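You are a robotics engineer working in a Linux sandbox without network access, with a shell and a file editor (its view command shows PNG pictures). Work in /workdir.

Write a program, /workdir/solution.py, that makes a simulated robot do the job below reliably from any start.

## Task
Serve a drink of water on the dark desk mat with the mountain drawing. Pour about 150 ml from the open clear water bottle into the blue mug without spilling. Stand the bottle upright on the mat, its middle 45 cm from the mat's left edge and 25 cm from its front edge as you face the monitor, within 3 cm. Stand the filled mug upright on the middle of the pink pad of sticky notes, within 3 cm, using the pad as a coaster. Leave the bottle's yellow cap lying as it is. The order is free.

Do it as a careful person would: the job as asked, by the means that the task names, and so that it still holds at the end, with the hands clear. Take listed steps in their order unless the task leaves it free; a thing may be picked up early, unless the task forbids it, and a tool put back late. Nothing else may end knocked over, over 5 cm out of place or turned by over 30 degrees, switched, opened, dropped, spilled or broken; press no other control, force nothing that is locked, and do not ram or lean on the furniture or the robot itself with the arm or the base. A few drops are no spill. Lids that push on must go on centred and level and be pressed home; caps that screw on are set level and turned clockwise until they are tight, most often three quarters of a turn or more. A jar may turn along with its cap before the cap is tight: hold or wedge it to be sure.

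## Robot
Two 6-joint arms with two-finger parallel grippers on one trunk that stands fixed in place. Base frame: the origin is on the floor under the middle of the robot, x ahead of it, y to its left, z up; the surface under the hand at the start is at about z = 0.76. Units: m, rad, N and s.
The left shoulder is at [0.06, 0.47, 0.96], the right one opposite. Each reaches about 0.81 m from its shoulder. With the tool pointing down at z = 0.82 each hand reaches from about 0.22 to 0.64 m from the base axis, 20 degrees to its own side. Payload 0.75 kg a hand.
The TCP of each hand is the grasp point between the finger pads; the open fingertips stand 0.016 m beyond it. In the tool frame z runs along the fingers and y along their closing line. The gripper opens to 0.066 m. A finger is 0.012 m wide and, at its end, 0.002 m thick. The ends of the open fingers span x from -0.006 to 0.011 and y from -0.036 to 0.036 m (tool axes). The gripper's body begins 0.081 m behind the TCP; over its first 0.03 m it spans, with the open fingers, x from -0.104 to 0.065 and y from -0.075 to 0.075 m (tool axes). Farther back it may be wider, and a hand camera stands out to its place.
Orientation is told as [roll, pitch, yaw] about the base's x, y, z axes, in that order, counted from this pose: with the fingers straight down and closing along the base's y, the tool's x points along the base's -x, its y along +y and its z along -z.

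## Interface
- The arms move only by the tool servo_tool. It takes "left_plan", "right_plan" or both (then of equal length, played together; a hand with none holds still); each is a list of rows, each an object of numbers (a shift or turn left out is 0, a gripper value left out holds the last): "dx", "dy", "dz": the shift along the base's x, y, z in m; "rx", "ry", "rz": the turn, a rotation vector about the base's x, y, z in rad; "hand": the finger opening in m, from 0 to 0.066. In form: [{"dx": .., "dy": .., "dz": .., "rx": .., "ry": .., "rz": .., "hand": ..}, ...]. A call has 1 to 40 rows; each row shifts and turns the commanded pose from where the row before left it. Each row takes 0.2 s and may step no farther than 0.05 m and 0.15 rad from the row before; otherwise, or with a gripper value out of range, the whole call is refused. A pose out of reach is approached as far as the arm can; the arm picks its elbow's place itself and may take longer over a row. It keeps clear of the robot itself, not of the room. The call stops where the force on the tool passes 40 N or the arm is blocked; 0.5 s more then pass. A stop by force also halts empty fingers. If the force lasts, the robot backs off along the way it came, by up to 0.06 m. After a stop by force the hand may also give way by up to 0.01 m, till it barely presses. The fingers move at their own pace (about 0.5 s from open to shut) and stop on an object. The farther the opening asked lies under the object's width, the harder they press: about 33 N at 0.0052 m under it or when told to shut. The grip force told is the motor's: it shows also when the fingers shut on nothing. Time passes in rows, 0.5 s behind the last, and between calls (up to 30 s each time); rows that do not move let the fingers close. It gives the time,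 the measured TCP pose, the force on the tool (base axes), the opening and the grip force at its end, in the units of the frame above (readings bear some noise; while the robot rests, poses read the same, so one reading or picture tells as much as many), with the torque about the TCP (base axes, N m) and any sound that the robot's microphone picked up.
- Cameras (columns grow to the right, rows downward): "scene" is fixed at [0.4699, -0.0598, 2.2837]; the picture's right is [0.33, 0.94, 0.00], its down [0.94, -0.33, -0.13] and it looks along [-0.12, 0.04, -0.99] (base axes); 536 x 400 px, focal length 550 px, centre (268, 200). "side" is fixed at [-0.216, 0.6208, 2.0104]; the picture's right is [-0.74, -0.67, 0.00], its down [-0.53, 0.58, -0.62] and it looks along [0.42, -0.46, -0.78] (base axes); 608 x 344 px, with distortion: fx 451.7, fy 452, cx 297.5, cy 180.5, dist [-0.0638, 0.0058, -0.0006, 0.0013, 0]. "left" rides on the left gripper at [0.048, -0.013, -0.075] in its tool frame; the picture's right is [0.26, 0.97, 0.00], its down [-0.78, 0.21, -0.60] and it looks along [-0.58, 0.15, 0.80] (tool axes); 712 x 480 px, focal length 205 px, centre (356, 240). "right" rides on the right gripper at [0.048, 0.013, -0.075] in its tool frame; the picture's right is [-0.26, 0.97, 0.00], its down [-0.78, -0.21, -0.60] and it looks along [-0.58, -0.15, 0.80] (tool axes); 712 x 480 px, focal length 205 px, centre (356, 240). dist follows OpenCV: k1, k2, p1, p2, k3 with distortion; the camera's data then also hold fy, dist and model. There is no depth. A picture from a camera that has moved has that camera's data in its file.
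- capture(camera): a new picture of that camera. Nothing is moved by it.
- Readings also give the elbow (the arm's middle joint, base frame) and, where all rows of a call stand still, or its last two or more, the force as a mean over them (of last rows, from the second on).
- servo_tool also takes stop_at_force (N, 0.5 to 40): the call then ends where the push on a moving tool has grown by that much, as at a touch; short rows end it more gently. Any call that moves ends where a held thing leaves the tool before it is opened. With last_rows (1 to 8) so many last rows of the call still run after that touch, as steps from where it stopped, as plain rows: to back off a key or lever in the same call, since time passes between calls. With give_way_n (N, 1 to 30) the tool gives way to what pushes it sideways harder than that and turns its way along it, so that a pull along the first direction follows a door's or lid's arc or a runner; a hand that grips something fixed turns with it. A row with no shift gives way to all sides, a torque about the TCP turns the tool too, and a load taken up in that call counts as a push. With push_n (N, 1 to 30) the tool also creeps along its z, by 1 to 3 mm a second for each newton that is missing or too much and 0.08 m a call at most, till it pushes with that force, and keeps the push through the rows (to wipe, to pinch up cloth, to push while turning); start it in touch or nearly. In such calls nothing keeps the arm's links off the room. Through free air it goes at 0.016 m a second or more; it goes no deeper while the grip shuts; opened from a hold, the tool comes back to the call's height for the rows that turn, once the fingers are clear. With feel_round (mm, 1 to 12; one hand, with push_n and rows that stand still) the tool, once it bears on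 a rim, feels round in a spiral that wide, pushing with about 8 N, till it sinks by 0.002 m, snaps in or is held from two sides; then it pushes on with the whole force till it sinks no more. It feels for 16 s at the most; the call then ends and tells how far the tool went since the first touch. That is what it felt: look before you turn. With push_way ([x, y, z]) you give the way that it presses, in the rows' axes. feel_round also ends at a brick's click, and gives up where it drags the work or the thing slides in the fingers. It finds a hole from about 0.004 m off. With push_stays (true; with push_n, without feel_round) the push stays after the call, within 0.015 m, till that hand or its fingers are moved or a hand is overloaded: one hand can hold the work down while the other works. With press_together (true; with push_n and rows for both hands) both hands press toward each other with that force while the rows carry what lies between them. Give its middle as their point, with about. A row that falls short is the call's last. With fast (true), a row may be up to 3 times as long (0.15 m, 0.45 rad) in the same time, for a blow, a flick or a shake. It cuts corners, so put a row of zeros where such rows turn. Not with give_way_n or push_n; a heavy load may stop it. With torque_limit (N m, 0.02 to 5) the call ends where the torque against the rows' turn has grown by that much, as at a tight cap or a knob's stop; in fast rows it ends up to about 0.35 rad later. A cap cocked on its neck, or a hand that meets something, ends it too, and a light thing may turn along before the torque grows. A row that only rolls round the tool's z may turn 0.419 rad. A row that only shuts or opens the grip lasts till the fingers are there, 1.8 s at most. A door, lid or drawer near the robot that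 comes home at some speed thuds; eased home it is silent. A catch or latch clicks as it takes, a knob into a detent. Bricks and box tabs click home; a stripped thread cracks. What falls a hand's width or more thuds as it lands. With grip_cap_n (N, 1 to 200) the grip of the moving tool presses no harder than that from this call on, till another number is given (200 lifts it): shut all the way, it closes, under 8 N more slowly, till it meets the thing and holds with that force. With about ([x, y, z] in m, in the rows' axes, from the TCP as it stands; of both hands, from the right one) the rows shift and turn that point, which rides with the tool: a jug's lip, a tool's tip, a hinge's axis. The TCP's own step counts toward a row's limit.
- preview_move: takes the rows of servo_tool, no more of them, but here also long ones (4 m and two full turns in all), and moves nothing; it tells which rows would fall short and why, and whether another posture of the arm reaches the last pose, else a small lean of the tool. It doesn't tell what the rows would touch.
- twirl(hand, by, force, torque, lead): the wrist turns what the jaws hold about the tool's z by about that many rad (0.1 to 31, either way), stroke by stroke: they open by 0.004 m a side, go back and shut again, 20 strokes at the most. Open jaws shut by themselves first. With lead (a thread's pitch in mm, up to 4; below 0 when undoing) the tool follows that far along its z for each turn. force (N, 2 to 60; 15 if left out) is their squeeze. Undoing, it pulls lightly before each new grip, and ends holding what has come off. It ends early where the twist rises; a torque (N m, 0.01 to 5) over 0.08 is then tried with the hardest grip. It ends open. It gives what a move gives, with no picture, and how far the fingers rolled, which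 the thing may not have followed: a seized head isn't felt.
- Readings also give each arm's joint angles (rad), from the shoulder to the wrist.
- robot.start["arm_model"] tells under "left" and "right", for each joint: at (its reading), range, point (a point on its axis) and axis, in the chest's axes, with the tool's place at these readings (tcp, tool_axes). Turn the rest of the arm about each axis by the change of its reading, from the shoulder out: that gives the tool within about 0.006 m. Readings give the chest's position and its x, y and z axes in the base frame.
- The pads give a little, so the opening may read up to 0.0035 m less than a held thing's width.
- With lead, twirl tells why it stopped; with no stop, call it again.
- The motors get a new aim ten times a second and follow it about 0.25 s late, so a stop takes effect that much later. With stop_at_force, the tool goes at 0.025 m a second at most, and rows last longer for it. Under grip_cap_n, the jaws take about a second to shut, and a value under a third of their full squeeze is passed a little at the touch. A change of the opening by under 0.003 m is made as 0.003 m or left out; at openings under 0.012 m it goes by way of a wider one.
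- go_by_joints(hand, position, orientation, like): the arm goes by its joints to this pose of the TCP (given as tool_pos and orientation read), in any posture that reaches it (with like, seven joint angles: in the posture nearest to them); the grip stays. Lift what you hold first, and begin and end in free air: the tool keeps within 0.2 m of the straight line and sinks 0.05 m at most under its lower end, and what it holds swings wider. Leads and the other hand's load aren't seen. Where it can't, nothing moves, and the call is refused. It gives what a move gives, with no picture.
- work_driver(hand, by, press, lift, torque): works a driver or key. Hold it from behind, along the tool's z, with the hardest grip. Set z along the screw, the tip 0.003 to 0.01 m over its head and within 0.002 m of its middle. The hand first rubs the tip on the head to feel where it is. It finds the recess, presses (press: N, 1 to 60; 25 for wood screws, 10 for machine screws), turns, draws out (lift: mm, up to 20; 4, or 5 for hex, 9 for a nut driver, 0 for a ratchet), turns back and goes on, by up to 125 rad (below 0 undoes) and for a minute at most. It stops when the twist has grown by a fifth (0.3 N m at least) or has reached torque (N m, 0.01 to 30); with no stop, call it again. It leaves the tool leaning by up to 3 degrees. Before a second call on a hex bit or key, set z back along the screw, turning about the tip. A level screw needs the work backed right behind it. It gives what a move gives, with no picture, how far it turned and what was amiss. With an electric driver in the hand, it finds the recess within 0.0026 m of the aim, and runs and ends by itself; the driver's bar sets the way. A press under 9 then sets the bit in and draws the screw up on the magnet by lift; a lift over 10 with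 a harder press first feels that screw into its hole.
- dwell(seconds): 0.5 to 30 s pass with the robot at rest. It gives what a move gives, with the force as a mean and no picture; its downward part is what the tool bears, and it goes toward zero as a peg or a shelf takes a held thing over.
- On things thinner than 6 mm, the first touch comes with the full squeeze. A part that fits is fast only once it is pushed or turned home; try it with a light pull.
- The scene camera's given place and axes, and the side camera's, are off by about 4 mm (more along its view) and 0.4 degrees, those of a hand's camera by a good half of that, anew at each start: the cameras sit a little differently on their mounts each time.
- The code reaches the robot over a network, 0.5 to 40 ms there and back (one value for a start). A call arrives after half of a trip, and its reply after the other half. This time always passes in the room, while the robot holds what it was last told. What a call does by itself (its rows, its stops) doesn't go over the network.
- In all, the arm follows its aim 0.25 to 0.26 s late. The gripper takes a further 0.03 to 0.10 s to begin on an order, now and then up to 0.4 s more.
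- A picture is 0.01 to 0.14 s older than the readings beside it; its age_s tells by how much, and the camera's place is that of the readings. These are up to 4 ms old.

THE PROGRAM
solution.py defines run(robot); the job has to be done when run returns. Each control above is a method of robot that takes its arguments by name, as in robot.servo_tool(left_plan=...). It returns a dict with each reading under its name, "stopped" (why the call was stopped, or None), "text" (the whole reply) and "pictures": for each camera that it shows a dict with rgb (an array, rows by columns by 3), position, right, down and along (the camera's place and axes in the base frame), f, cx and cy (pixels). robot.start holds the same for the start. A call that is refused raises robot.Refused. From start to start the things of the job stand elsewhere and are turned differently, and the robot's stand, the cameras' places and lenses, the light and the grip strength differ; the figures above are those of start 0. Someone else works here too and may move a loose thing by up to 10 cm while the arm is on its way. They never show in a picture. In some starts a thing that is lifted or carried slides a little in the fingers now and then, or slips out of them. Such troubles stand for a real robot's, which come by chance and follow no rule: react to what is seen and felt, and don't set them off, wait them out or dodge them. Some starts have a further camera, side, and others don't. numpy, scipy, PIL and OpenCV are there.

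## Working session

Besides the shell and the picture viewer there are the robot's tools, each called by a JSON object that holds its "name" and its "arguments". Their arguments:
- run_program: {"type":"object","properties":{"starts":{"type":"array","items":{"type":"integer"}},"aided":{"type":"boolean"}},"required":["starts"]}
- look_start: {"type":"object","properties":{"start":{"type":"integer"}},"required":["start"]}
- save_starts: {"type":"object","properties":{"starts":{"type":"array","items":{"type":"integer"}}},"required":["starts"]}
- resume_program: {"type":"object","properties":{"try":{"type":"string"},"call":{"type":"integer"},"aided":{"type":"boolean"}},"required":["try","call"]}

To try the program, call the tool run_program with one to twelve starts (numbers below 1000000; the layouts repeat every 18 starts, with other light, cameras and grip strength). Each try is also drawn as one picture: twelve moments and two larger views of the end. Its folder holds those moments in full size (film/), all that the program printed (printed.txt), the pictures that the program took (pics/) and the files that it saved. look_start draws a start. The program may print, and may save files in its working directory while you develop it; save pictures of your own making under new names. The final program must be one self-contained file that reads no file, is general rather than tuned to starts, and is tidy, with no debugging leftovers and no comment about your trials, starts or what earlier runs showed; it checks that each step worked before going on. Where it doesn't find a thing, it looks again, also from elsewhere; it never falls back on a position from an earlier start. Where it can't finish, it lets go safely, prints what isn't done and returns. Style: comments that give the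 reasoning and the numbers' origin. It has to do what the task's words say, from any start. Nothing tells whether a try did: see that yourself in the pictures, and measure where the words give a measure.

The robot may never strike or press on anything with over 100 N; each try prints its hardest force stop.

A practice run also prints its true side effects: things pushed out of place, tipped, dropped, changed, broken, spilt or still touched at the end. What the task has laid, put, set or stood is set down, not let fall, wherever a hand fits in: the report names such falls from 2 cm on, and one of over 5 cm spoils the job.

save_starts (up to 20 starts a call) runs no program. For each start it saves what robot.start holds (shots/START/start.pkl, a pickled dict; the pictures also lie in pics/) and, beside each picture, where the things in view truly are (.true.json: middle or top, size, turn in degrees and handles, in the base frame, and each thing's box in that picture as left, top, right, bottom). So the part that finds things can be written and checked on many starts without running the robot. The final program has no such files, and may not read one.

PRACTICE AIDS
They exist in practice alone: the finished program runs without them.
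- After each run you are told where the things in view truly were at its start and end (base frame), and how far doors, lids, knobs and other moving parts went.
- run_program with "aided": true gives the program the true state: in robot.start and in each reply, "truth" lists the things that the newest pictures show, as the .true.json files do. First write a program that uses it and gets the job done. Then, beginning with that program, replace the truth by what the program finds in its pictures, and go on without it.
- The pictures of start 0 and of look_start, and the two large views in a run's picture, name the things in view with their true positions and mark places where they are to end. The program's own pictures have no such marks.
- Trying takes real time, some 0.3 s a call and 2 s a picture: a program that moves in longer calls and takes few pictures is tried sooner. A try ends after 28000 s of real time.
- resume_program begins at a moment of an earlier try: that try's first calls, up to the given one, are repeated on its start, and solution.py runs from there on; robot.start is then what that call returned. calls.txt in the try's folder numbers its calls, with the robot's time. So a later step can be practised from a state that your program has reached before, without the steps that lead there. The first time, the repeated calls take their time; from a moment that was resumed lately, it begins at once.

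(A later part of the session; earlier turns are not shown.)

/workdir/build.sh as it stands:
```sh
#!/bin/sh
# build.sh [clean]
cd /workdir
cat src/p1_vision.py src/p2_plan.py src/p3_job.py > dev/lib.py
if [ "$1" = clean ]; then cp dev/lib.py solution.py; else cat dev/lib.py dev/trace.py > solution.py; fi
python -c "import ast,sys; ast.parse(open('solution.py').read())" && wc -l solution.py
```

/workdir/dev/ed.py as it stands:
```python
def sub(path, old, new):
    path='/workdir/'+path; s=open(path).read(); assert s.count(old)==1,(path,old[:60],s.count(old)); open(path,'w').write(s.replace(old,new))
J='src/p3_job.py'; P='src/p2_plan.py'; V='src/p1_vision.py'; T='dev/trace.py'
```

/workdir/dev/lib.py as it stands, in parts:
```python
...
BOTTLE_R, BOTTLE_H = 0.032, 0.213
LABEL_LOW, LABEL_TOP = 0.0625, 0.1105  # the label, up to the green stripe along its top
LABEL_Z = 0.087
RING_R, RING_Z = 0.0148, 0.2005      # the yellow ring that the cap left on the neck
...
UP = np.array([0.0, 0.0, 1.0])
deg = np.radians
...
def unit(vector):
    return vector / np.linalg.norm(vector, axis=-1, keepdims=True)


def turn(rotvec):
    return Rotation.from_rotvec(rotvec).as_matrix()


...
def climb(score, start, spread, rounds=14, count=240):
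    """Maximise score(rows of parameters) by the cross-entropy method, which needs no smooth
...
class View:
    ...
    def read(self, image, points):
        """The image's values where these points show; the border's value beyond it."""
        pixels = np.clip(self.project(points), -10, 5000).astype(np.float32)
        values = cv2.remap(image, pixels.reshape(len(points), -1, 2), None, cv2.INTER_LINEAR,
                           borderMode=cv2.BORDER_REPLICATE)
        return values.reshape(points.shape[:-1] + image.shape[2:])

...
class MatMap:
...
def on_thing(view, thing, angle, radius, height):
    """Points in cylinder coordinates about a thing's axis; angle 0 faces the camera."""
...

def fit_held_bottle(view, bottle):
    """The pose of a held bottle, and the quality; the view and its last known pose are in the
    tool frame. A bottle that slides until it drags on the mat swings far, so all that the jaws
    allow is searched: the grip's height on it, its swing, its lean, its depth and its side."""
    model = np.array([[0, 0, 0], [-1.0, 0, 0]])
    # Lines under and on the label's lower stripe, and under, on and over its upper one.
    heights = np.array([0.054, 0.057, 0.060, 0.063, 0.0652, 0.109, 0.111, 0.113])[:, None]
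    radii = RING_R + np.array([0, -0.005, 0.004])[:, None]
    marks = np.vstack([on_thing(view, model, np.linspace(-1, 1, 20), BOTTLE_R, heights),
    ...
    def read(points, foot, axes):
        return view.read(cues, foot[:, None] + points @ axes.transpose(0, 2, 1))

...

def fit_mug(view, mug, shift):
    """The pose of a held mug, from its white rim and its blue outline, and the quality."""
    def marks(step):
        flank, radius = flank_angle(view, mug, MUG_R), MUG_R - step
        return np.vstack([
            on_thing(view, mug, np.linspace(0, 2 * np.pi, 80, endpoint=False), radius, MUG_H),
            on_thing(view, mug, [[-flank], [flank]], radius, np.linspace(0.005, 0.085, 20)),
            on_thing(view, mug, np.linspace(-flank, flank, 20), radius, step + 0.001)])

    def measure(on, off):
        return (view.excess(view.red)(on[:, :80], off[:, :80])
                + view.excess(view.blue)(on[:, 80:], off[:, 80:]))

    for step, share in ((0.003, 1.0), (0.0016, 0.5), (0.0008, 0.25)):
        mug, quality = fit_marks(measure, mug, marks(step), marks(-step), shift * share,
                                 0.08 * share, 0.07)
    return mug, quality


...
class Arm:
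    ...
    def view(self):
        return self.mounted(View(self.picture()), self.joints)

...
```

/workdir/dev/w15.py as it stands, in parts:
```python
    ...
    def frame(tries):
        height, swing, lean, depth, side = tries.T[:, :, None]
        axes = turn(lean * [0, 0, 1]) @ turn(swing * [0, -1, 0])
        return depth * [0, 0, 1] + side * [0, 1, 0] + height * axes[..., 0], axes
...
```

{"name": "run_program", "arguments": {"starts": [1058,1059,1060,1064,1065,1066,1067,1068], "aided": true}}

```text
start 1058: the program ran to its end; ended at 324 s after 295 calls; force stops 0; side effects: none; picture: runs/022_start1058/film.png
truly, at the start (base frame, m): water bottle middle [0.501, -0.203, 0.87], turned -84.0 degrees; mug middle [0.44, 0.14, 0.811], turned 90.0 degrees; desk mat top [0.42, -0.09, 0.763], turned -90.0 degrees; sticky notes middle [0.354, 0.001, 0.768], turned 63.0 degrees; amplifier volume knob middle [0.641, 0.182, 0.902], turned to 0.0 degrees (shut 0.0, open 270.0)
truly, at the end (base frame, m): water bottle middle [0.508, -0.107, 0.87], turned -97.0 degrees; mug middle [0.356, 0.017, 0.821], turned 78.0 degrees; desk mat top [0.42, -0.09, 0.763], turned -90.0 degrees; sticky notes middle [0.355, 0.001, 0.768], turned 63.0 degrees; mini computer middle [0.736, -0.497, 0.961], turned -91.0 degrees; lid middle [0.4, -0.33, 0.77], turned -90.0 degrees; headphone level knob middle [0.634, -0.316, 0.942], turned to 0.0 degrees (shut 0.0, open 270.0); drive dock middle [0.736, -0.498, 0.894], turned -91.0 degrees; watch puck middle [0.595, -0.376, 0.793], turned to 0.0 degrees (shut 0.0, open 88.0); wireless charger middle [0.619, -0.412, 0.77], turned -89.0 degrees; media keypad middle [0.686, -0.549, 0.768], turned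 -89.0 degrees
truly, parts that move: amplifier volume knob turns from 0 (shut) to 270 (open) degrees: 0 at the start, 0 to 0 on the way, 0 at the end; computer power button slides from 0 (shut) to 2 (open) mm: -0 at the start, -0 to -0 on the way, -0 at the end; mute button slides from 0 (shut) to 2 (open) mm: -0 at the start, -0 to -0 on the way, -0 at the end; screen standby button slides from 0 (shut) to 2 (open) mm: -0 at the start, -0 to -0 on the way, -0 at the end; headphone level knob turns from 0 (shut) to 270 (open) degrees: 0 at the start, 0 to 0 on the way, 0 at the end; watch puck turns from 0 (shut) to 88 (open) degrees: 0 at the start, 0 to 0 on the way, 0 at the end; input button slides from 0 (shut) to 2 (open) mm: -0 at the start, -0 to -0 on the way, -0 at the end; previous track key slides from 0 (shut) to 3 (open) mm: -0 at the start, -0 to -0 on the way, -0 at the end
[75] Setback: the bottle has slid in the fingers.
[146] Setback: the bottle has slid in the fingers.
[275] The mug holds 147 ml.
[295] Done: the drink is served.
bottle-goal [-1.   0.3  0. ] mug-pad [-2.1 -3.4 10. ]

start 1059: the program ran to its end; ended at 378 s after 343 calls; force stops 0; side effects: none; picture: runs/022_start1059/film.png
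truly, at the start (base frame, m): water bottle middle [0.446, -0.324, 0.87], turned -162.0 degrees; mug middle [0.447, 0.083, 0.811], turned 90.0 degrees; desk mat top [0.37, -0.19, 0.763], turned -90.0 degrees; sticky notes middle [0.332, -0.269, 0.768], turned -82.0 degrees; amplifier volume knob middle [0.591, 0.082, 0.902], turned to 0.0 degrees (shut 0.0, open 270.0); headphone level knob middle [0.584, -0.416, 0.942], turned to 0.0 degrees (shut 0.0, open 270.0); desk mat middle [0.411, -0.204, 0.762], turned -90.0 degrees; lid middle [0.35, -0.43, 0.77], turned -90.0 degrees; amplifier valve middle [0.67, 0.046, 0.966], turned -90.0 degrees; monitor screen middle [0.689, -0.12, 1.184], turned to -0.0 degrees (shut 0.0, open 14.0); headphone amplifier middle [0.67, -0.386, 0.94], turned -90.0 degrees; remote control middle [0.628, -0.006, 0.826], turned -90.0 degrees; valve amplifier middle [0.677, 0.108, 0.906], turned -90.0 degrees; remote control middle [0.628, -0.254, 0.826], turned -90.0 degrees; portable drive middle [0.682, -0.022, 0.895], turned -90.0 degrees; audio converter middle [0.671, -0.383, 0.897], turned -90.0 degrees
truly, at the end (base frame, m): water bottle middle [0.461, -0.209, 0.87], turned -96.0 degrees; mug middle [0.33, -0.253, 0.821], turned 100.0 degrees; desk mat top [0.37, -0.19, 0.763], turned -90.0 degrees; sticky notes middle [0.333, -0.268, 0.768], turned -82.0 degrees; lid middle [0.35, -0.43, 0.77], turned -90.0 degrees; computer power button middle [0.589, -0.535, 0.979], slid to -0.0 (shut 0.0, open 0.002); headphone level knob middle [0.584, -0.416, 0.942], turned to 0.0 degrees (shut 0.0, open 270.0); input button middle [0.592, -0.416, 0.898], slid to -0.0 (shut 0.0, open 0.002); watch puck middle [0.545, -0.476, 0.793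], turned to 0.0 degrees (shut 0.0, open 88.0); wireless charger middle [0.569, -0.512, 0.77], turned -89.0 degrees
truly, parts that move: amplifier volume knob turns from 0 (shut) to 270 (open) degrees: 0 at the start, 0 to 0 on the way, 0 at the end; headphone level knob turns from 0 (shut) to 270 (open) degrees: 0 at the start, 0 to 0 on the way, 0 at the end; monitor screen turns from 0 (shut) to 14 (open) degrees: -0 at the start, -0 to -0 on the way, -0 at the end; watch puck turns from 0 (shut) to 88 (open) degrees: 0 at the start, 0 to 0 on the way, 0 at the end; computer power button slides from 0 (shut) to 2 (open) mm: -0 at the start, -0 to -0 on the way, -0 at the end; input button slides from 0 (shut) to 2 (open) mm: -0 at the start, -0 to -0 on the way, -0 at the end; laptop lid turns from 0 (shut) to 125 (open) degrees: 0 at the start, 0 to 0 on the way, 0 at the end; amplifier gain switch turns from 0 (shut) to 34 (open) degrees: -0 at the start, -0 to -0 on the way, -0 at the end
[73] Setback: stopped in row 1 (right hand): the held thing left the tool; the commanded pose is now the measured one.
[128] Setback: the bottle has slid in the fingers.
[273] The mug holds 147 ml.
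[343] Done: the drink is served.
bottle-goal [-1.  -3.8  0. ] mug-pad [ 2.3 -0.2 10. ]

start 1060: the program ran to its end; ended at 279 s after 265 calls; force stops 0; side effects: none; picture: runs/022_start1060/film.png
truly, at the start (base frame, m): water bottle middle [0.412, -0.289, 0.87], turned -51.0 degrees; mug middle [0.423, 0.046, 0.811], turned 90.0 degrees; desk mat top [0.37, -0.19, 0.763], turned -90.0 degrees; sticky notes middle [0.293, -0.225, 0.768], turned 174.0 degrees; headphone level knob middle [0.584, -0.416, 0.942], turned to 0.0 degrees (shut 0.0, open 270.0); amplifier volume knob middle [0.591, 0.082, 0.902], turned to 0.0 degrees (shut 0.0, open 270.0); headphone amplifier middle [0.67, -0.387, 0.94], turned -90.0 degrees; lid middle [0.35, -0.43, 0.77], turned -90.0 degrees; desk mat middle [0.41, -0.205, 0.762], turned -90.0 degrees; monitor screen middle [0.689, -0.12, 1.184], turned to -0.0 degrees (shut 0.0, open 14.0); audio converter middle [0.671, -0.383, 0.897], turned -90.0 degrees; remote control middle [0.628, -0.254, 0.826], turned -90.0 degrees; amplifier valve middle [0.67, 0.046, 0.966], turned -90.0 degrees; watch puck middle [0.545, -0.476, 0.793], turned to 0.0 degrees (shut 0.0, open 88.0); organiser tray middle [0.646, -0.246, 0.825], turned -90.0 degrees; remote control middle [0.628, -0.006, 0.826], turned -90.0 degrees
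truly, at the end (base frame, m): water bottle middle [0.462, -0.21, 0.87], turned -112.0 degrees; mug middle [0.292, -0.21, 0.821], turned 96.0 degrees; desk mat top [0.37, -0.19, 0.763], turned -90.0 degrees; sticky notes middle [0.293, -0.224, 0.768], turned 174.0 degrees; lid middle [0.35, -0.43, 0.77], turned -90.0 degrees; computer power button middle [0.589, -0.535, 0.979], slid to -0.0 (shut 0.0, open 0.002); headphone level knob middle [0.584, -0.416, 0.942], turned to 0.0 degrees (shut 0.0, open 270.0); watch puck middle [0.545, -0.476, 0.793], turned to 0.0 degrees (shut 0.0, open 88.0); wireless charger middle [0.569, -0.512, 0.77], turned -89.0 degrees
truly, parts that move: headphone level knob turns from 0 (shut) to 270 (open) degrees: 0 at the start, 0 to 0 on the way, 0 at the end; amplifier volume knob turns from 0 (shut) to 270 (open) degrees: 0 at the start, 0 to 0 on the way, 0 at the end; monitor screen turns from 0 (shut) to 14 (open) degrees: -0 at the start, -0 to -0 on the way, -0 at the end; watch puck turns from 0 (shut) to 88 (open) degrees: 0 at the start, 0 to 0 on the way, 0 at the end; monitor turntable turns from 0 (shut) to 6 (open) degrees: 0 at the start, 0 to 0 on the way, 0 at the end; computer power button slides from 0 (shut) to 2 (open) mm: -0 at the start, -0 to -0 on the way, -0 at the end; laptop lid turns from 0 (shut) to 125 (open) degrees: 0 at the start, 0 to 0 on the way, 0 at the end; screen standby button slides from 0 (shut) to 2 (open) mm: -0 at the start, -0 to -0 on the way, -0 at the end
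[42] Setback: the bottle has slid in the fingers.
[202] The mug holds 154 ml.
[265] Done: the drink is served.
bottle-goal [ 1.  -5.3  0. ] mug-pad [-0.1 -2.9 10. ]

start 1064: the program ran to its end; ended at 555 s after 441 calls; force stops 0; side effects: none; picture: runs/022_start1064/film.png
truly, at the start (base frame, m): water bottle middle [0.472, -0.081, 0.87], turned 12.0 degrees; mug middle [0.469, 0.087, 0.811], turned 90.0 degrees; desk mat top [0.42, 0.01, 0.763], turned -90.0 degrees; sticky notes middle [0.357, 0.04, 0.768], turned -163.0 degrees; desk mat middle [0.461, -0.004, 0.762], turned -90.0 degrees; amplifier volume knob middle [0.641, 0.282, 0.902], turned to 0.0 degrees (shut 0.0, open 270.0); amplifier valve middle [0.72, 0.246, 0.966], turned -90.0 degrees; monitor screen middle [0.739, 0.08, 1.184], turned to -0.0 degrees (shut 0.0, open 14.0); speaker middle [0.778, -0.781, 1.058], turned -117.0 degrees
truly, at the end (base frame, m): water bottle middle [0.518, -0.013, 0.87], turned -55.0 degrees; mug middle [0.362, 0.051, 0.821], turned 79.0 degrees; desk mat top [0.42, 0.01, 0.763], turned -90.0 degrees; sticky notes middle [0.357, 0.04, 0.768], turned -163.0 degrees; mini computer middle [0.736, -0.397, 0.961], turned -91.0 degrees; speaker middle [0.778, -0.781, 1.058], turned -117.0 degrees
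truly, parts that move: amplifier volume knob turns from 0 (shut) to 270 (open) degrees: 0 at the start, 0 to 0 on the way, 0 at the end; monitor screen turns from 0 (shut) to 14 (open) degrees: -0 at the start, -0 to -0 on the way, -0 at the end; headphone level knob turns from 0 (shut) to 270 (open) degrees: 0 at the start, 0 to 0 on the way, 0 at the end; input button slides from 0 (shut) to 2 (open) mm: -0 at the start, -0 to -0 on the way, -0 at the end; headphone amplifier power switch turns from 0 (shut) to 34 (open) degrees: -0 at the start, -0 to -0 on the way, -0 at the end; headphone gain switch turns from 0 (shut) to 34 (open) degrees: -0 at the start, -0 to -0 on the way, -0 at the end; watch puck turns from 0 (shut) to 88 (open) degrees: 0 at the start, 0 to 0 on the way, 0 at the end; computer power button slides from 0 (shut) to 2 (open) mm: -0 at the start, -0 to -0 on the way, -0 at the end
[45] Setback: the bottle is not where it was.
[59] Setback: the bottle is not where it was.
[73] Setback: the bottle is not where it was.
[87] Setback: the bottle is not where it was.
[101] Setback: the bottle is not where it was.
[115] Setback: the bottle is not where it was.
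[131] Setback: the bottle is not where it was.
[147] Setback: the bottle is not where it was.
[163] Setback: the bottle is not where it was.
[179] Setback: the bottle is not where it was.
[224] Setback: the bottle has slid in the fingers.
[371] The mug holds 149 ml.
[388] The bottle now stands at [ 0.5 -0. ].
[398] Setback: the bottle is not where it was.
[441] Done: the drink is served.
bottle-goal [ 5.  -5.4  0. ] mug-pad [-0.1 -6.5 10. ]

start 1065: the program ran to its end; ended at 481 s after 333 calls; force stops 0; side effects: none; picture: runs/022_start1065/film.png
truly, at the start (base frame, m): water bottle middle [0.449, -0.285, 0.87], turned -43.0 degrees; mug middle [0.422, 0.116, 0.811], turned 90.0 degrees; desk mat top [0.37, -0.14, 0.763], turned -90.0 degrees; sticky notes middle [0.309, -0.098, 0.768], turned 43.0 degrees; headphone level knob middle [0.584, -0.366, 0.942], turned to 0.0 degrees (shut 0.0, open 270.0); amplifier volume knob middle [0.591, 0.132, 0.902], turned to 0.0 degrees (shut 0.0, open 270.0); lid middle [0.35, -0.38, 0.77], turned -90.0 degrees; desk mat middle [0.411, -0.154, 0.762], turned -90.0 degrees; computer power button middle [0.589, -0.485, 0.979], slid to -0.0 (shut 0.0, open 0.002); headphone amplifier middle [0.67, -0.336, 0.94], turned -90.0 degrees; amplifier valve middle [0.67, 0.096, 0.966], turned -90.0 degrees; audio converter middle [0.671, -0.333, 0.897], turned -90.0 degrees; monitor screen middle [0.689, -0.07, 1.184], turned to -0.0 degrees (shut 0.0, open 14.0); remote control middle [0.628, -0.204, 0.826], turned -90.0 degrees; watch puck middle [0.545, -0.426, 0.793], turned to 0.0 degrees (shut 0.0, open 88.0); remote control middle [0.628, 0.044, 0.826], turned -90.0 degrees
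truly, at the end (base frame, m): water bottle middle [0.447, -0.324, 0.87], turned -40.0 degrees; mug middle [0.309, -0.09, 0.821], turned 86.0 degrees; desk mat top [0.37, -0.14, 0.763], turned -90.0 degrees; sticky notes middle [0.309, -0.099, 0.768], turned 43.0 degrees; computer power button middle [0.589, -0.485, 0.979], slid to -0.0 (shut 0.0, open 0.002); mini computer middle [0.686, -0.547, 0.961], turned -91.0 degrees; lid middle [0.35, -0.38, 0.77], turned -90.0 degrees; headphone level knob middle [0.584, -0.366, 0.942], turned to 0.0 degrees (shut 0.0, open 270.0); drive dock middle [0.686, -0.548, 0.894], turned -91.0 degrees; watch puck middle [0.545, -0.426, 0.793], turned to 0.0 degrees (shut 0.0, open 88.0); previous track key middle [0.628, -0.575, 0.785], slid to -0.0 (shut 0.0, open 0.003); wireless charger middle [0.569, -0.462, 0.77], turned -89.0 degrees; media keypad middle [0.636, -0.599, 0.768], turned -89.0 degrees; monitor power button middle [0.691, -0.395, 1.046], slid to -0.0 (shut 0.0, open 0.002)
truly, parts that move: headphone level knob turns from 0 (shut) to 270 (open) degrees: 0 at the start, 0 to 0 on the way, 0 at the end; amplifier volume knob turns from 0 (shut) to 270 (open) degrees: 0 at the start, 0 to 0 on the way, 0 at the end; computer power button slides from 0 (shut) to 2 (open) mm: -0 at the start, -0 to -0 on the way, -0 at the end; monitor screen turns from 0 (shut) to 14 (open) degrees: -0 at the start, -0 to -0 on the way, -0 at the end; watch puck turns from 0 (shut) to 88 (open) degrees: 0 at the start, 0 to 0 on the way, 0 at the end; laptop lid turns from 0 (shut) to 125 (open) degrees: 0 at the start, 0 to 0 on the way, 0 at the end; amplifier gain switch turns from 0 (shut) to 34 (open) degrees: -0 at the start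, -0 to -0 on the way, -0 at the end; amplifier power switch turns from 0 (shut) to 34 (open) degrees: -0 at the start, -0 to -0 on the way, -0 at the end
[75] Setback: the bottle has slid in the fingers.
[128] Setback: the bottle has slid in the fingers.
[158] Setback: the bottle is not where it was.
[172] Setback: the bottle is not where it was.
[186] Setback: the bottle is not where it was.
[200] Setback: the bottle is not where it was.
[214] Setback: the bottle is not where it was.
[230] Setback: the bottle is not where it was.
[244] Setback: the bottle is not where it was.
[258] Setback: the bottle is not where it was.
[272] Setback: the bottle is not where it was.
[286] Setback: the bottle is not where it was.
[300] Setback: the bottle is not where it was.
[314] Setback: the bottle is not where it was.
[328] Setback: the bottle is not where it was.
[333] Not done: pour the drink; stand the bottle on its place
bottle-goal [ -13.  -165.3    0. ] mug-pad [-0.7 -6.7 10. ]

start 1066: the program ran to its end; ended at 313 s after 287 calls; force stops 0; side effects: none; picture: runs/022_start1066/film.png
truly, at the start (base frame, m): water bottle middle [0.331, -0.184, 0.87], turned 122.0 degrees; mug middle [0.396, 0.203, 0.811], turned 90.0 degrees; desk mat top [0.37, -0.04, 0.763], turned -90.0 degrees; sticky notes middle [0.347, -0.081, 0.768], turned -83.0 degrees; desk mat middle [0.411, -0.054, 0.762], turned -90.0 degrees; amplifier volume knob middle [0.591, 0.232, 0.902], turned to 0.0 degrees (shut 0.0, open 270.0); headphone level knob middle [0.584, -0.266, 0.942], turned to 0.0 degrees (shut 0.0, open 270.0); lid middle [0.35, -0.28, 0.77], turned -90.0 degrees; input button middle [0.592, -0.266, 0.898], slid to -0.0 (shut 0.0, open 0.002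); amplifier valve middle [0.67, 0.196, 0.966], turned -90.0 degrees; remote control middle [0.628, 0.144, 0.826], turned -90.0 degrees; monitor screen middle [0.689, 0.03, 1.184], turned to -0.0 degrees (shut 0.0, open 14.0); portable drive middle [0.682, 0.129, 0.895], turned -90.0 degrees
truly, at the end (base frame, m): water bottle middle [0.464, -0.04, 0.87], turned 71.0 degrees; mug middle [0.351, -0.064, 0.821], turned 97.0 degrees; desk mat top [0.37, -0.04, 0.763], turned -90.0 degrees; sticky notes middle [0.35, -0.078, 0.768], turned -82.0 degrees; lid middle [0.35, -0.28, 0.77], turned -90.0 degrees
truly, parts that move: amplifier volume knob turns from 0 (shut) to 270 (open) degrees: 0 at the start, 0 to 0 on the way, 0 at the end; headphone level knob turns from 0 (shut) to 270 (open) degrees: 0 at the start, 0 to 0 on the way, 0 at the end; input button slides from 0 (shut) to 2 (open) mm: -0 at the start, -0 to -0 on the way, -0 at the end; monitor screen turns from 0 (shut) to 14 (open) degrees: -0 at the start, -0 to -0 on the way, -0 at the end; computer power button slides from 0 (shut) to 2 (open) mm: -0 at the start, -0 to -0 on the way, -0 at the end; amplifier gain switch turns from 0 (shut) to 34 (open) degrees: -0 at the start, -0 to -0 on the way, -0 at the end; amplifier power switch turns from 0 (shut) to 34 (open) degrees: -0 at the start, -0 to -0 on the way, -0 at the end; screen standby button slides from 0 (shut) to 2 (open) mm: -0 at the start, -0 to -0 on the way, -0 at the end
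[69] Setback: the bottle has slid in the fingers.
[101] Setback: the bottle is not where it was.
[229] The mug holds 162 ml.
[252] The bottle now stands at [ 0.5 -0. ].
[287] Done: the drink is served.
bottle-goal [ 3.  14.9  0. ] mug-pad [ 0.6 -3.  10. ]

start 1067: the program ran to its end; ended at 556 s after 443 calls; force stops 0; side effects: none; picture: runs/022_start1067/film.png
truly, at the start (base frame, m): water bottle middle [0.447, -0.249, 0.87], turned 123.0 degrees; mug middle [0.433, 0.039, 0.811], turned 90.0 degrees; desk mat top [0.37, -0.14, 0.763], turned -90.0 degrees; sticky notes middle [0.271, -0.089, 0.768], turned 48.0 degrees; desk mat middle [0.411, -0.154, 0.762], turned -90.0 degrees; headphone level knob middle [0.584, -0.366, 0.942], turned to 0.0 degrees (shut 0.0, open 270.0); amplifier volume knob middle [0.591, 0.132, 0.902], turned to 0.0 degrees (shut 0.0, open 270.0); lid middle [0.35, -0.38, 0.77], turned -90.0 degrees; monitor screen middle [0.689, -0.07, 1.184], turned to -0.0 degrees (shut 0.0, open 14.0); amplifier valve middle [0.67, 0.096, 0.966], turned -90.0 degrees; remote control middle [0.628, -0.204, 0.826], turned -90.0 degrees; headphone amplifier middle [0.67, -0.336, 0.94], turned -90.0 degrees; organiser tray middle [0.646, -0.196, 0.825], turned -90.0 degrees; audio converter middle [0.671, -0.333, 0.897], turned -90.0 degrees; remote control middle [0.628, 0.044, 0.826], turned -90.0 degrees; valve amplifier middle [0.677, 0.158, 0.906], turned -90.0 degrees
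truly, at the end (base frame, m): water bottle middle [0.463, -0.155, 0.87], turned 158.0 degrees; mug middle [0.274, -0.075, 0.821], turned 80.0 degrees; desk mat top [0.37, -0.14, 0.763], turned -90.0 degrees; sticky notes middle [0.271, -0.089, 0.768], turned 48.0 degrees; mini computer middle [0.686, -0.547, 0.961], turned -91.0 degrees; headphone level knob middle [0.584, -0.366, 0.942], turned to 0.0 degrees (shut 0.0, open 270.0); drive dock middle [0.686, -0.548, 0.894], turned -91.0 degrees; watch puck middle [0.545, -0.426, 0.793], turned to 0.0 degrees (shut 0.0, open 88.0); lid middle [0.35, -0.38, 0.77], turned -90.0 degrees; wireless charger middle [0.569, -0.462, 0.77], turned -89.0 degrees; monitor power button middle [0.691, -0.395, 1.046], slid to -0.0 (shut 0.0, open 0.002); headphones middle [0.766, -0.708, 0.992], turned 4.0 degrees; headphone amplifier middle [0.67, -0.336, 0.94], turned -90.0 degrees; audio converter middle [0.671, -0.333, 0.897], turned -90.0 degrees; headphone charging cradle middle [0.766, -0.708, 0.884], turned -90.0 degrees
truly, parts that move: headphone level knob turns from 0 (shut) to 270 (open) degrees: 0 at the start, 0 to 0 on the way, 0 at the end; amplifier volume knob turns from 0 (shut) to 270 (open) degrees: 0 at the start, 0 to 0 on the way, 0 at the end; monitor screen turns from 0 (shut) to 14 (open) degrees: -0 at the start, -0 to -0 on the way, -0 at the end; watch puck turns from 0 (shut) to 88 (open) degrees: 0 at the start, 0 to 0 on the way, 0 at the end; computer power button slides from 0 (shut) to 2 (open) mm: -0 at the start, -0 to -0 on the way, -0 at the end; input button slides from 0 (shut) to 2 (open) mm: -0 at the start, -0 to -0 on the way, -0 at the end; amplifier power switch turns from 0 (shut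) to 34 (open) degrees: -0 at the start, -0 to -0 on the way, -0 at the end; grey controller pairing button slides from 0 (shut) to 2 (open) mm: -0 at the start, -0 to -0 on the way, -0 at the end
[50] Setback: the bottle is not where it was.
[64] Setback: the bottle is not where it was.
[80] Setback: the bottle is not where it was.
[117] Setback: the bottle has slid in the fingers.
[178] Setback: the bottle has slid in the fingers.
[246] Setback: the bottle's mouth is not over the mug.
[281] Setback: the bottle is not where it was.
[297] Setback: the bottle is not where it was.
[420] The mug holds 151 ml.
[443] Done: the drink is served.
bottle-goal [1.  2.4 0. ] mug-pad [-0.6 -3.5 10. ]

start 1068: the program ran to its end; ended at 212 s after 201 calls; force stops 0; side effects: none; picture: runs/022_start1068/film.png
truly, at the start (base frame, m): water bottle middle [0.477, -0.164, 0.87], turned 119.0 degrees; mug middle [0.405, 0.204, 0.811], turned 90.0 degrees; desk mat top [0.37, -0.04, 0.763], turned -90.0 degrees; sticky notes middle [0.255, -0.085, 0.768], turned -20.0 degrees; desk mat middle [0.411, -0.054, 0.762], turned -90.0 degrees; lid middle [0.35, -0.28, 0.77], turned -90.0 degrees; headphone amplifier power switch middle [0.585, -0.217, 0.94], turned to -0.0 degrees (shut 0.0, open 34.0); headphone gain switch middle [0.585, -0.237, 0.94], turned to -0.0 degrees (shut 0.0, open 34.0); headphone level knob middle [0.584, -0.266, 0.942], turned to 0.0 degrees (shut 0.0, open 270.0); input button middle [0.592, -0.266, 0.898], slid to -0.0 (shut 0.0, open 0.002); amplifier volume knob middle [0.591, 0.232, 0.902], turned to 0.0 degrees (shut 0.0, open 270.0); remote control middle [0.628, -0.104, 0.826], turned -90.0 degrees; amplifier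 valve middle [0.67, 0.196, 0.966], turned -90.0 degrees; headphone amplifier middle [0.67, -0.236, 0.94], turned -90.0 degrees; monitor screen middle [0.689, 0.03, 1.184], turned to -0.0 degrees (shut 0.0, open 14.0); organiser tray middle [0.646, -0.096, 0.825], turned -90.0 degrees
truly, at the end (base frame, m): water bottle middle [0.454, -0.042, 0.87], turned 178.0 degrees; mug middle [0.252, -0.071, 0.821], turned 99.0 degrees; desk mat top [0.37, -0.04, 0.763], turned -90.0 degrees; sticky notes middle [0.255, -0.086, 0.768], turned -20.0 degrees; mini computer middle [0.686, -0.447, 0.961], turned -91.0 degrees; drive dock middle [0.686, -0.448, 0.894], turned -91.0 degrees; headphones middle [0.766, -0.608, 0.992], turned 4.0 degrees; media keypad middle [0.636, -0.499, 0.768], turned -89.0 degrees; headphone level knob middle [0.584, -0.266, 0.942], turned to 0.0 degrees (shut 0.0, open 270.0); speaker middle [0.728, -0.831, 1.058], turned -117.0 degrees; wireless charger middle [0.569, -0.362, 0.77], turned -89.0 degrees; watch puck middle [0.545, -0.326, 0.793], turned to 0.0 degrees (shut 0.0, open 88.0); lid middle [0.35, -0.28, 0.77], turned -90.0 degrees
truly, parts that move: headphone amplifier power switch turns from 0 (shut) to 34 (open) degrees: -0 at the start, -0 to -0 on the way, -0 at the end; headphone gain switch turns from 0 (shut) to 34 (open) degrees: -0 at the start, -0 to -0 on the way, -0 at the end; headphone level knob turns from 0 (shut) to 270 (open) degrees: 0 at the start, 0 to 0 on the way, 0 at the end; input button slides from 0 (shut) to 2 (open) mm: -0 at the start, -0 to -0 on the way, -0 at the end; amplifier volume knob turns from 0 (shut) to 270 (open) degrees: 0 at the start, 0 to 0 on the way, 0 at the end; monitor screen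 turns from 0 (shut) to 14 (open) degrees: -0 at the start, -0 to -0 on the way, -0 at the end; watch puck turns from 0 (shut) to 88 (open) degrees: 0 at the start, 0 to 0 on the way, 0 at the end; computer power button slides from 0 (shut) to 2 (open) mm: -0 at the start, -0 to -0 on the way, -0 at the end
[53] Setback: the bottle is not where it was.
[175] The mug holds 149 ml.
[198] The bottle now stands at [ 0.4 -0. ].
[201] Done: the drink is served.
bottle-goal [-9. 16.  0.] mug-pad [-0.3 -2.9 10. ]
```

```bash
cd /workdir; for s in 1058 1064 1065 1067; do echo "== $s"; grep -E "SPOILT|fit_bottle|PRINT|INJECT" runs/022_start$s/out.txt | sed -E 's/ +/ /g; s/\([0-9.]+s\)//' | awk '/fit_bottle/{c++; if(c>1 && prev!~/PRINT/ && !/q 0\./){prev=$0; held=$0; next}} /PRINT/{if(held)print held; held=""; c=0} {print; prev=$0; held=""}' | cut -c1-130; done
```

```text
== 1058
[ 50 57.4] fit_bottle foot [ 503.5 -215.2 764.1] dlabel [ 3.6 -9. 1. ] lean [2.1 1.6] q 1.12 
[ 70 82.2] INJECT before
[ 75 86.4] PRINT Setback: the bottle has slid in the fingers.
[112 135.1] fit_bottle foot [ 530.2 -231.9 765.6] dlabel [ 1.9 -1.9 2.6] lean [0.6 0.2] q 1.27 
[124 150.5] fit_bottle foot [ 530.5 -228.6 762.6] dlabel [ 0.2 0.1 -0.2] lean [-0.4 -0.3] q 1.78 
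[146 183.6] PRINT Setback: the bottle has slid in the fingers.
[175 223.7] fit_bottle foot [ 511.7 -108.6 766.1] dlabel [ 3.7 -2.2 3.1] lean [ 0.8 -0.8] q 1.09 
[187 238.1] fit_bottle foot [ 509.5 -106.6 762.6] dlabel [-0.1 0.1 -0.2] lean [-0.4 -0. ] q 1.68 
[275 294.6] PRINT The mug holds 147 ml.
[295 323.9] PRINT Done: the drink is served.
== 1064
[ 5 5.4] SPOILT [-4.5 0.4 0.5 -0.1 -0.8 0.5]
[ 45 55.3] fit_bottle foot [488. -47.5 787.4] dlabel [14.2 30.7 24.4] lean [-0. 0.] q 0.82 
[ 45 55.3] PRINT Setback: the bottle is not where it was.
[ 59 76.5] fit_bottle foot [488.6 -47.5 785.5] dlabel [14.8 30.8 22.5] lean [ 0. -0.] q 0.81 
[ 59 76.5] PRINT Setback: the bottle is not where it was.
[ 73 97.8] fit_bottle foot [485.7 -48.5 787.1] dlabel [11.9 29.8 24.1] lean [-0. -0.] q 0.80 
[ 73 97.8] PRINT Setback: the bottle is not where it was.
[ 87 119.0] fit_bottle foot [487.1 -47.9 786. ] dlabel [13.2 30.3 23. ] lean [0. 0.] q 0.82 
[ 87 119.0] PRINT Setback: the bottle is not where it was.
[101 140.5] fit_bottle foot [487.5 -48.3 785.3] dlabel [13.7 30. 22.3] lean [-0. 0.] q 0.80 
[101 140.5] PRINT Setback: the bottle is not where it was.
[115 161.9] fit_bottle foot [489.5 -48.3 785.8] dlabel [15.7 29.9 22.8] lean [0. 0.] q 0.82 
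[115 161.9] PRINT Setback: the bottle is not where it was.
[129 183.4] fit_bottle foot [ 496.4 -120.8 766.2] dlabel [ 25.8 -41.7 3.2] lean [2. 0.5] q 1.26 
[131 186.8] fit_bottle foot [473.1 -58.6 760.4] dlabel [-2. 17.2 -2.6] lean [-0.8 -1.6] q 1.51 
[131 186.8] PRINT Setback: the bottle is not where it was.
[145 208.9] fit_bottle foot [482.9 -67.5 768.1] dlabel [9.8 9.7 5.1] lean [ 0.4 -0.7] q 1.35 
[147 212.4] fit_bottle foot [ 460.8 -116.1 757.9] dlabel [-14.5 -16.6 -7.7] lean [-0.9 13.5] q 0.81 
[147 212.4] PRINT Setback: the bottle is not where it was.
[161 234.5] fit_bottle foot [464.8 -78.2 763.6] dlabel [-6.9 1.5 0.5] lean [1.4 0.9] q 1.31 
[163 237.8] fit_bottle foot [ 475.8 -107.2 751.6] dlabel [ -4.6 -13.4 -13. ] lean [-4.2 9.9] q 0.98 
[163 237.8] PRINT Setback: the bottle is not where it was.
[177 259.6] fit_bottle foot [470.1 -79.5 762.3] dlabel [-2.2 -0.4 -0.7] lean [1. 0.5] q 1.26 
[179 262.9] fit_bottle foot [ 478.8 -102.7 750.3] dlabel [ -2.2 -9.9 -14.2] lean [-4.5 9.3] q 0.99 
[179 262.9] PRINT Setback: the bottle is not where it was.
[193 285.1] fit_bottle foot [486.1 -60.7 766.8] dlabel [3.7 7.5 2.9] lean [-5.4 -6.4] q 1.07 
[215 313.0] INJECT before
[224 329.5] PRINT Setback: the bottle has slid in the fingers.
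[260 380.6] fit_bottle foot [ 506. -145.8 762.6] dlabel [ 5.7 -17.9 -0.4] lean [-0.3 1.1] q 1.35 
[276 399.1] fit_bottle foot [ 502.3 -112.1 762.3] dlabel [ 1.2 1.1 -0.1] lean [ 0.1 -0.8] q 1.70 
[371 461.4] PRINT The mug holds 149 ml.
[388 480.1] PRINT The bottle now stands at [ 0.5 -0. ].
[398 497.2] fit_bottle foot [499.7 -69.4 787.3] dlabel [-26.1 -29.1 24.3] lean [-0. 0.] q 0.84 
[398 497.2] PRINT Setback: the bottle is not where it was.
[406 508.9] fit_bottle foot [538.5 -30.5 777.8] dlabel [12.5 5.3 14.7] lean [-0.1 -2.9] q 1.00 
[425 534.4] INJECT after
[441 555.4] PRINT Done: the drink is served.
== 1065
[ 5 6.7] SPOILT [-3.6 0.5 -0. -1.9 -0.1 -3.2]
[ 48 62.7] fit_bottle foot [ 457.4 -310.9 764.1] dlabel [ 12.2 -25.9 1. ] lean [ 2.9 -1.4] q 1.15 
[ 70 90.6] INJECT before
[ 75 95.5] PRINT Setback: the bottle has slid in the fingers.
[109 146.3] fit_bottle foot [ 443.3 -330.6 763.6] dlabel [ -2.9 -12.3 0.5] lean [2.3 0.7] q 1.28 
[123 163.9] fit_bottle foot [ 451.6 -312.9 762.1] dlabel [ 0.3 1.3 -0.3] lean [-0.4 -0.3] q 1.73 
[128 168.6] PRINT Setback: the bottle has slid in the fingers.
[158 210.0] fit_bottle foot [ 475.7 -329.5 780.7] dlabel [27.9 -4.3 17.7] lean [ 0. -0.] q 0.92 
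[158 210.0] PRINT Setback: the bottle is not where it was.
[172 232.3] fit_bottle foot [ 409.8 -358.1 753.7] dlabel [-30.5 -38. -9.8] lean [ 4.8 -3.3] q 0.93 
[172 232.3] PRINT Setback: the bottle is not where it was.
[186 253.6] fit_bottle foot [ 409.4 -358.5 754.2] dlabel [-31.4 -39.1 -9.2] lean [ 4.4 -3.7] q 0.91 
[186 253.6] PRINT Setback: the bottle is not where it was.
[200 275.8] fit_bottle foot [ 365.8 -346.6 804.6] dlabel [-82. -21.3 41.6] lean [0. 0.] q 0.79 
[200 275.8] PRINT Setback: the bottle is not where it was.
[214 296.7] fit_bottle foot [ 402. -402.1 799. ] dlabel [-45.8 -76.9 36. ] lean [ 0. -0.] q 0.78 
[214 296.7] PRINT Setback: the bottle is not where it was.
[228 318.1] fit_bottle foot [ 409.2 -357.2 754.5] dlabel [-31.1 -37.3 -9. ] lean [ 4.7 -3.3] q 0.94 
[230 320.9] fit_bottle foot [ 437.2 -324.7 770.1] dlabel [-10.5 0.6 7.1] lean [-0. 0.] q 0.62 
[230 320.9] PRINT Setback: the bottle is not where it was.
[244 342.4] fit_bottle foot [ 434.4 -391.8 760.1] dlabel [-13.4 -66.6 -2.9] lean [-0. 0.] q 0.77 
[244 342.4] PRINT Setback: the bottle is not where it was.
[258 363.5] fit_bottle foot [ 430.8 -394.2 761.4] dlabel [-16.9 -69. -1.6] lean [0. 0.] q 0.78 
[258 363.5] PRINT Setback: the bottle is not where it was.
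[272 384.6] fit_bottle foot [ 433. -390.9 760.9] dlabel [-14.8 -65.7 -2.1] lean [0. 0.] q 0.78 
[272 384.6] PRINT Setback: the bottle is not where it was.
[286 405.6] fit_bottle foot [ 434.6 -392.3 760.6] dlabel [-13.2 -67.1 -2.4] lean [0. 0.] q 0.77 
[286 405.6] PRINT Setback: the bottle is not where it was.
[300 426.9] fit_bottle foot [ 433.4 -390.2 759.9] dlabel [-14.4 -64.9 -3.1] lean [-0. 0.] q 0.78 
[300 426.9] PRINT Setback: the bottle is not where it was.
[314 449.3] fit_bottle foot [ 430.1 -394.2 759.5] dlabel [-17.6 -69. -3.5] lean [-0. 0.] q 0.78 
[314 449.3] PRINT Setback: the bottle is not where it was.
[328 470.3] fit_bottle foot [ 431. -393.4 760.9] dlabel [-16.8 -68.1 -2.1] lean [0. 0.] q 0.79 
[328 470.3] PRINT Setback: the bottle is not where it was.
[333 480.4] PRINT Not done: pour the drink; stand the bottle on its place
== 1067
[ 5 6.9] SPOILT [-5.7 0.3 0.2 1.8 1.3 0. ]
[ 50 65.2] fit_bottle foot [ 481.5 -219.1 772.8] dlabel [37.1 30.2 9.8] lean [-0. 0.] q 0.89 
[ 50 65.2] PRINT Setback: the bottle is not where it was.
[ 64 87.8] fit_bottle foot [ 457. -287.3 763.3] dlabel [ 15. -36.6 0.3] lean [1.5 0.8] q 1.49 
[ 64 87.8] PRINT Setback: the bottle is not where it was.
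[ 78 110.5] fit_bottle foot [ 456.6 -288.3 762.4] dlabel [ 15.1 -37.4 -0.6] lean [1.8 1. ] q 1.49 
[ 80 114.0] fit_bottle foot [ 462.5 -242.5 763. ] dlabel [14.8 7. -0.1] lean [-2.1 0.1] q 1.85 
[ 80 114.0] PRINT Setback: the bottle is not where it was.
[ 94 137.0] fit_bottle foot [ 456. -245.8 768.7] dlabel [11.4 3.6 5.7] lean [-0.2 -0. ] q 1.52 
[112 160.9] INJECT before
[117 166.4] PRINT Setback: the bottle has slid in the fingers.
[159 226.7] fit_bottle foot [ 447.1 -327.3 758.9] dlabel [-11.3 -11.5 -4.1] lean [1.3 0.2] q 1.69 
[173 244.6] fit_bottle foot [ 463.1 -310. 762.6] dlabel [ 0.9 1.9 -0.5] lean [-0.1 -0.4] q 1.96 
[178 249.2] PRINT Setback: the bottle has slid in the fingers.
[205 287.8] fit_bottle foot [ 445.4 -334.2 759.4] dlabel [-10. -10.1 -3.6] lean [ 0.6 -0.8] q 1.68 
[219 304.9] fit_bottle foot [ 457.7 -321.4 762.8] dlabel [0.2 1.2 0.2] lean [-0. -0.2] q 1.93 
[246 345.7] PRINT Setback: the bottle's mouth is not over the mug.
[279 389.3] fit_bottle foot [ 478.8 -174.8 778.8] dlabel [37.3 -1.7 15.7] lean [-0.7 2.4] q 1.17 
[281 392.9] fit_bottle foot [ 435.8 -203. 772.5] dlabel [-5.5 -7.1 5.4] lean [-0.6 16.9] q 0.67 
[281 392.9] PRINT Setback: the bottle is not where it was.
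[295 415.9] fit_bottle foot [ 429.7 -141.7 763.6] dlabel [-10.2 24.5 0.6] lean [ 0.3 -2. ] q 1.25 
[297 419.4] fit_bottle foot [ 418.4 -173.2 764. ] dlabel [-8.4 -7.1 -0.1] lean [ 8.7 -2.1] q 0.84 
[297 419.4] PRINT Setback: the bottle is not where it was.
[311 442.6] fit_bottle foot [ 445.1 -174.9 761.2] dlabel [ 1.4 -10.5 -2. ] lean [-2.2 -3.1] q 1.46 
[330 465.1] fit_bottle foot [ 438.2 -166.5 762.3] dlabel [-0.6 0.4 -0.1] lean [ 0.1 -0.5] q 2.00 
[420 523.9] PRINT The mug holds 151 ml.
[422 527.3] INJECT after
[443 556.0] PRINT Done: the drink is served.
```

```bash
cd /workdir; python - <<'E'
import sys,re; sys.path.insert(0,'dev')
from ed import *
s=open(V).read()
a=s.index('def fit_held_bottle'); b=s.index('def fit_mug')
new='''def bottle_score(view, cues, feet, axes):
    """How well the label's stripes, its flanks and the ring show, for rows of poses."""
    side = np.cross(axes, view.pos - feet)  # as long as the camera is far from the axis
    flank = np.arccos(np.minimum(BOTTLE_R / np.linalg.norm(side, axis=1), 0.9))
    frames = np.stack([np.cross(unit(side), axes), unit(side), axes], 1)[:, None]

    def lines(angle, radius, height):
        """Green, red and yellow by line, pose and point, in the coordinates of on_thing."""
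        points = np.broadcast_arrays(radius * np.cos(angle), radius * np.sin(angle), height)
        seen = view.read(cues, feet[:, None, None] + np.stack(points, -1) @ frames)
        return seen.transpose(3, 1, 0, 2)

    # Lines under and on the label's lower stripe, and under, on and over its upper one.
    heights = np.array([0.054, 0.057, 0.060, 0.063, 0.0652, 0.109, 0.111, 0.113])[:, None]
    green, red, _ = lines(np.linspace(-1, 1, 20), BOTTLE_R, heights)
    lower = green[3:5].min(0) - green[:3].max(0)
    upper = green[6] - green[[5, 7]].max(0) + np.clip(red[5] - red[6], 0, 0.7)
    # Lines on the ring, and inside and outside of it.
    radii = RING_R + np.array([0, -0.005, 0.004])[:, None]
    _, _, yellow = lines(deg(np.arange(0, 360, 18)), radii, RING_Z)
    ring = 2 * yellow[0] - yellow[1] - yellow[2]
    # Lines 1 and 3 mm inside and outside of the flanks, where green or white has to end. They
    # tell the tilt when the ring and the lower stripe are out of view.
    radii = BOTTLE_R + np.array([-0.001, -0.003, 0.001, 0.003])[:, None]
    upward = np.tile(np.linspace(LABEL_LOW + 0.002, LABEL_TOP - 0.002, 10), 2)
    green, red, _ = lines(flank[:, None, None] * np.repeat([-1, 1], 10), radii, upward)
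    ends = np.maximum(green[:2], np.clip(red[:2] - red[2:], 0, 1)) - green[2:]
    return np.mean(lower + upper + ring + np.sum(ends * (red[2:] > 0), 0), 1)


def search_bottle(view, placed, known, low, high, spread):
    """The best pose, and its quality, for parameters between low and high. placed turns rows of
    them into feet, axes and costs. The stripes are narrow, so it takes many tries to land on
    them; the best twelve and the known parameters are then refined, by about spread."""
    cues = cv2.merge([view.green, view.red, view.yellow])
    cues[[0, -1]] = cues[:, [0, -1]] = 0  # so that nothing shows beyond the picture

    def score(tries):
        feet, axes, costs = placed(tries)
        return bottle_score(view, cues, feet, axes) - costs

    tries = np.random.default_rng(0).uniform(low, high, (80000, len(low)))
    scores = np.concatenate([score(batch) for batch in np.split(tries, 80)])
    best, quality = max((climb(score, start, spread, 16, 300)
                         for start in (known, *tries[np.argsort(-scores)[:12]])), key=itemgetter(1))
    (foot,), (axis,), _ = placed(best[None])
    return (foot, axis), quality


def seek_standing_bottle(view, foot):
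    """The rough pose of a bottle that stands within 6 cm of this foot, and the quality."""
    def placed(tries):
        axes = unit(np.c_[tries[:, 3:], np.ones(len(tries))])
        return foot + tries[:, :3] + LABEL_Z * (UP - axes), axes, 10 * (1 - axes[:, 2])

    span = np.array([0.06, 0.06, 0.025, 0.05, 0.05])  # the label's shift, and the lean
    return search_bottle(view, placed, np.zeros(5), -span, span, (0.003, 0.003, 0.002, 0.03, 0.03))


def fit_held_bottle(view, bottle):
    """The pose of a held bottle, and the quality; the view and its last known pose are in the
    tool frame. A bottle that slides until it drags on the mat swings far, so all that the jaws
    allow is searched: the grip's height on it, its swing, its lean, its depth and its side."""
    def placed(tries):
        height, swing, lean, depth, side = tries.T[:, :, None]
        axes = -(turn(lean * [0, 0, 1]) @ turn(swing * [0, -1, 0]))[..., 0]
        off_pads = ((depth + 0.005) / 0.005) ** 2 + (side / 0.0015) ** 2
        return depth * [0, 0, 1] + side * [0, 1, 0] - height * axes, axes, 0.01 * off_pads[:, 0]

    foot, axis = bottle
    height = -foot[0] / axis[0]
    _, side, depth = foot + height * axis
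    known = height, np.arcsin(-axis[2]), np.arcsin(-axis[1]), depth, side
    return search_bottle(view, placed, known, (0.08, deg(-15), -0.15, -0.016, -0.002),
                         (0.16, deg(55), 0.15, 0.002, 0.002), (0.002, 0.04, 0.03, 0.002, 0.001))


'''
open(V,'w').write(s[:a]+new+s[b:])
E
./build.sh; awk 'length>100' dev/lib.py; cd dev; python w14.py | cut -c1-300; OMP_NUM_THREADS=1 OPENBLAS_NUM_THREADS=1 timeout 560 python w15.py old
```

```text
1986 solution.py
382
56 [('0_start1052', 92, 23), ('0_start1052', 94, 23), ('0_start1052', 98, 10), ('0_start1052', 101, 11), ('0_start1055', 81, 32), ('0_start1055', 83, 33), ('0_start1055', 86, 10), ('0_start1055', 90, 9), ('0_start1055', 92, 9), ('0_start1055', 95, 9), ('0_start1055', 98, 9), ('0_start1055', 101, 9),
0 1052 92 23  -2.8  -4.6 q3.43
0 1052 98 10  -3.4 -10.0 q3.54
0 1055 81 32  -6.5  -7.0 q2.67
0 1055 86 10  -6.0 -12.8 q2.96
1 1052 96 45  -0.1  -7.3 q2.80
1 1059 82 19  -5.8  -4.2 q2.96
1 1059 86 13  -4.1  -1.6 q3.06
1 1059 90 15  -5.1  -1.4 q3.15
1 1060 42 23  -4.0  -5.4 q3.04
1 1060 44 23  -4.0  -5.4 q3.06
2 1058 75 18  -9.4  -7.1 q2.68
2 1058 77 17  -8.5  -7.0 q2.68
2 1058 145 45   0.3 -32.5 q2.43
2 1059 75 25  -3.6  -1.9 q3.07
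2 1060 118 45  -0.3  -5.7 q3.40
2 1064 226 9  -4.5   4.2 q3.02
2 1064 229 6  -3.9   7.7 q2.93
2 1065 75 26 -13.4  -5.7 q2.61
2 1066 153 45   0.1 -13.4 q2.72
2 1066 235 10  -2.7 -13.6 q4.44
2 1067 117 25 -15.4  -5.7 q2.45
2 1067 131 8  -7.9  -4.0 q2.52
2 1067 240 43   1.9   7.2 q3.20
old 98 rms [3.1 5. ] q 2.34..4.46 t 1.8823032201938765
```

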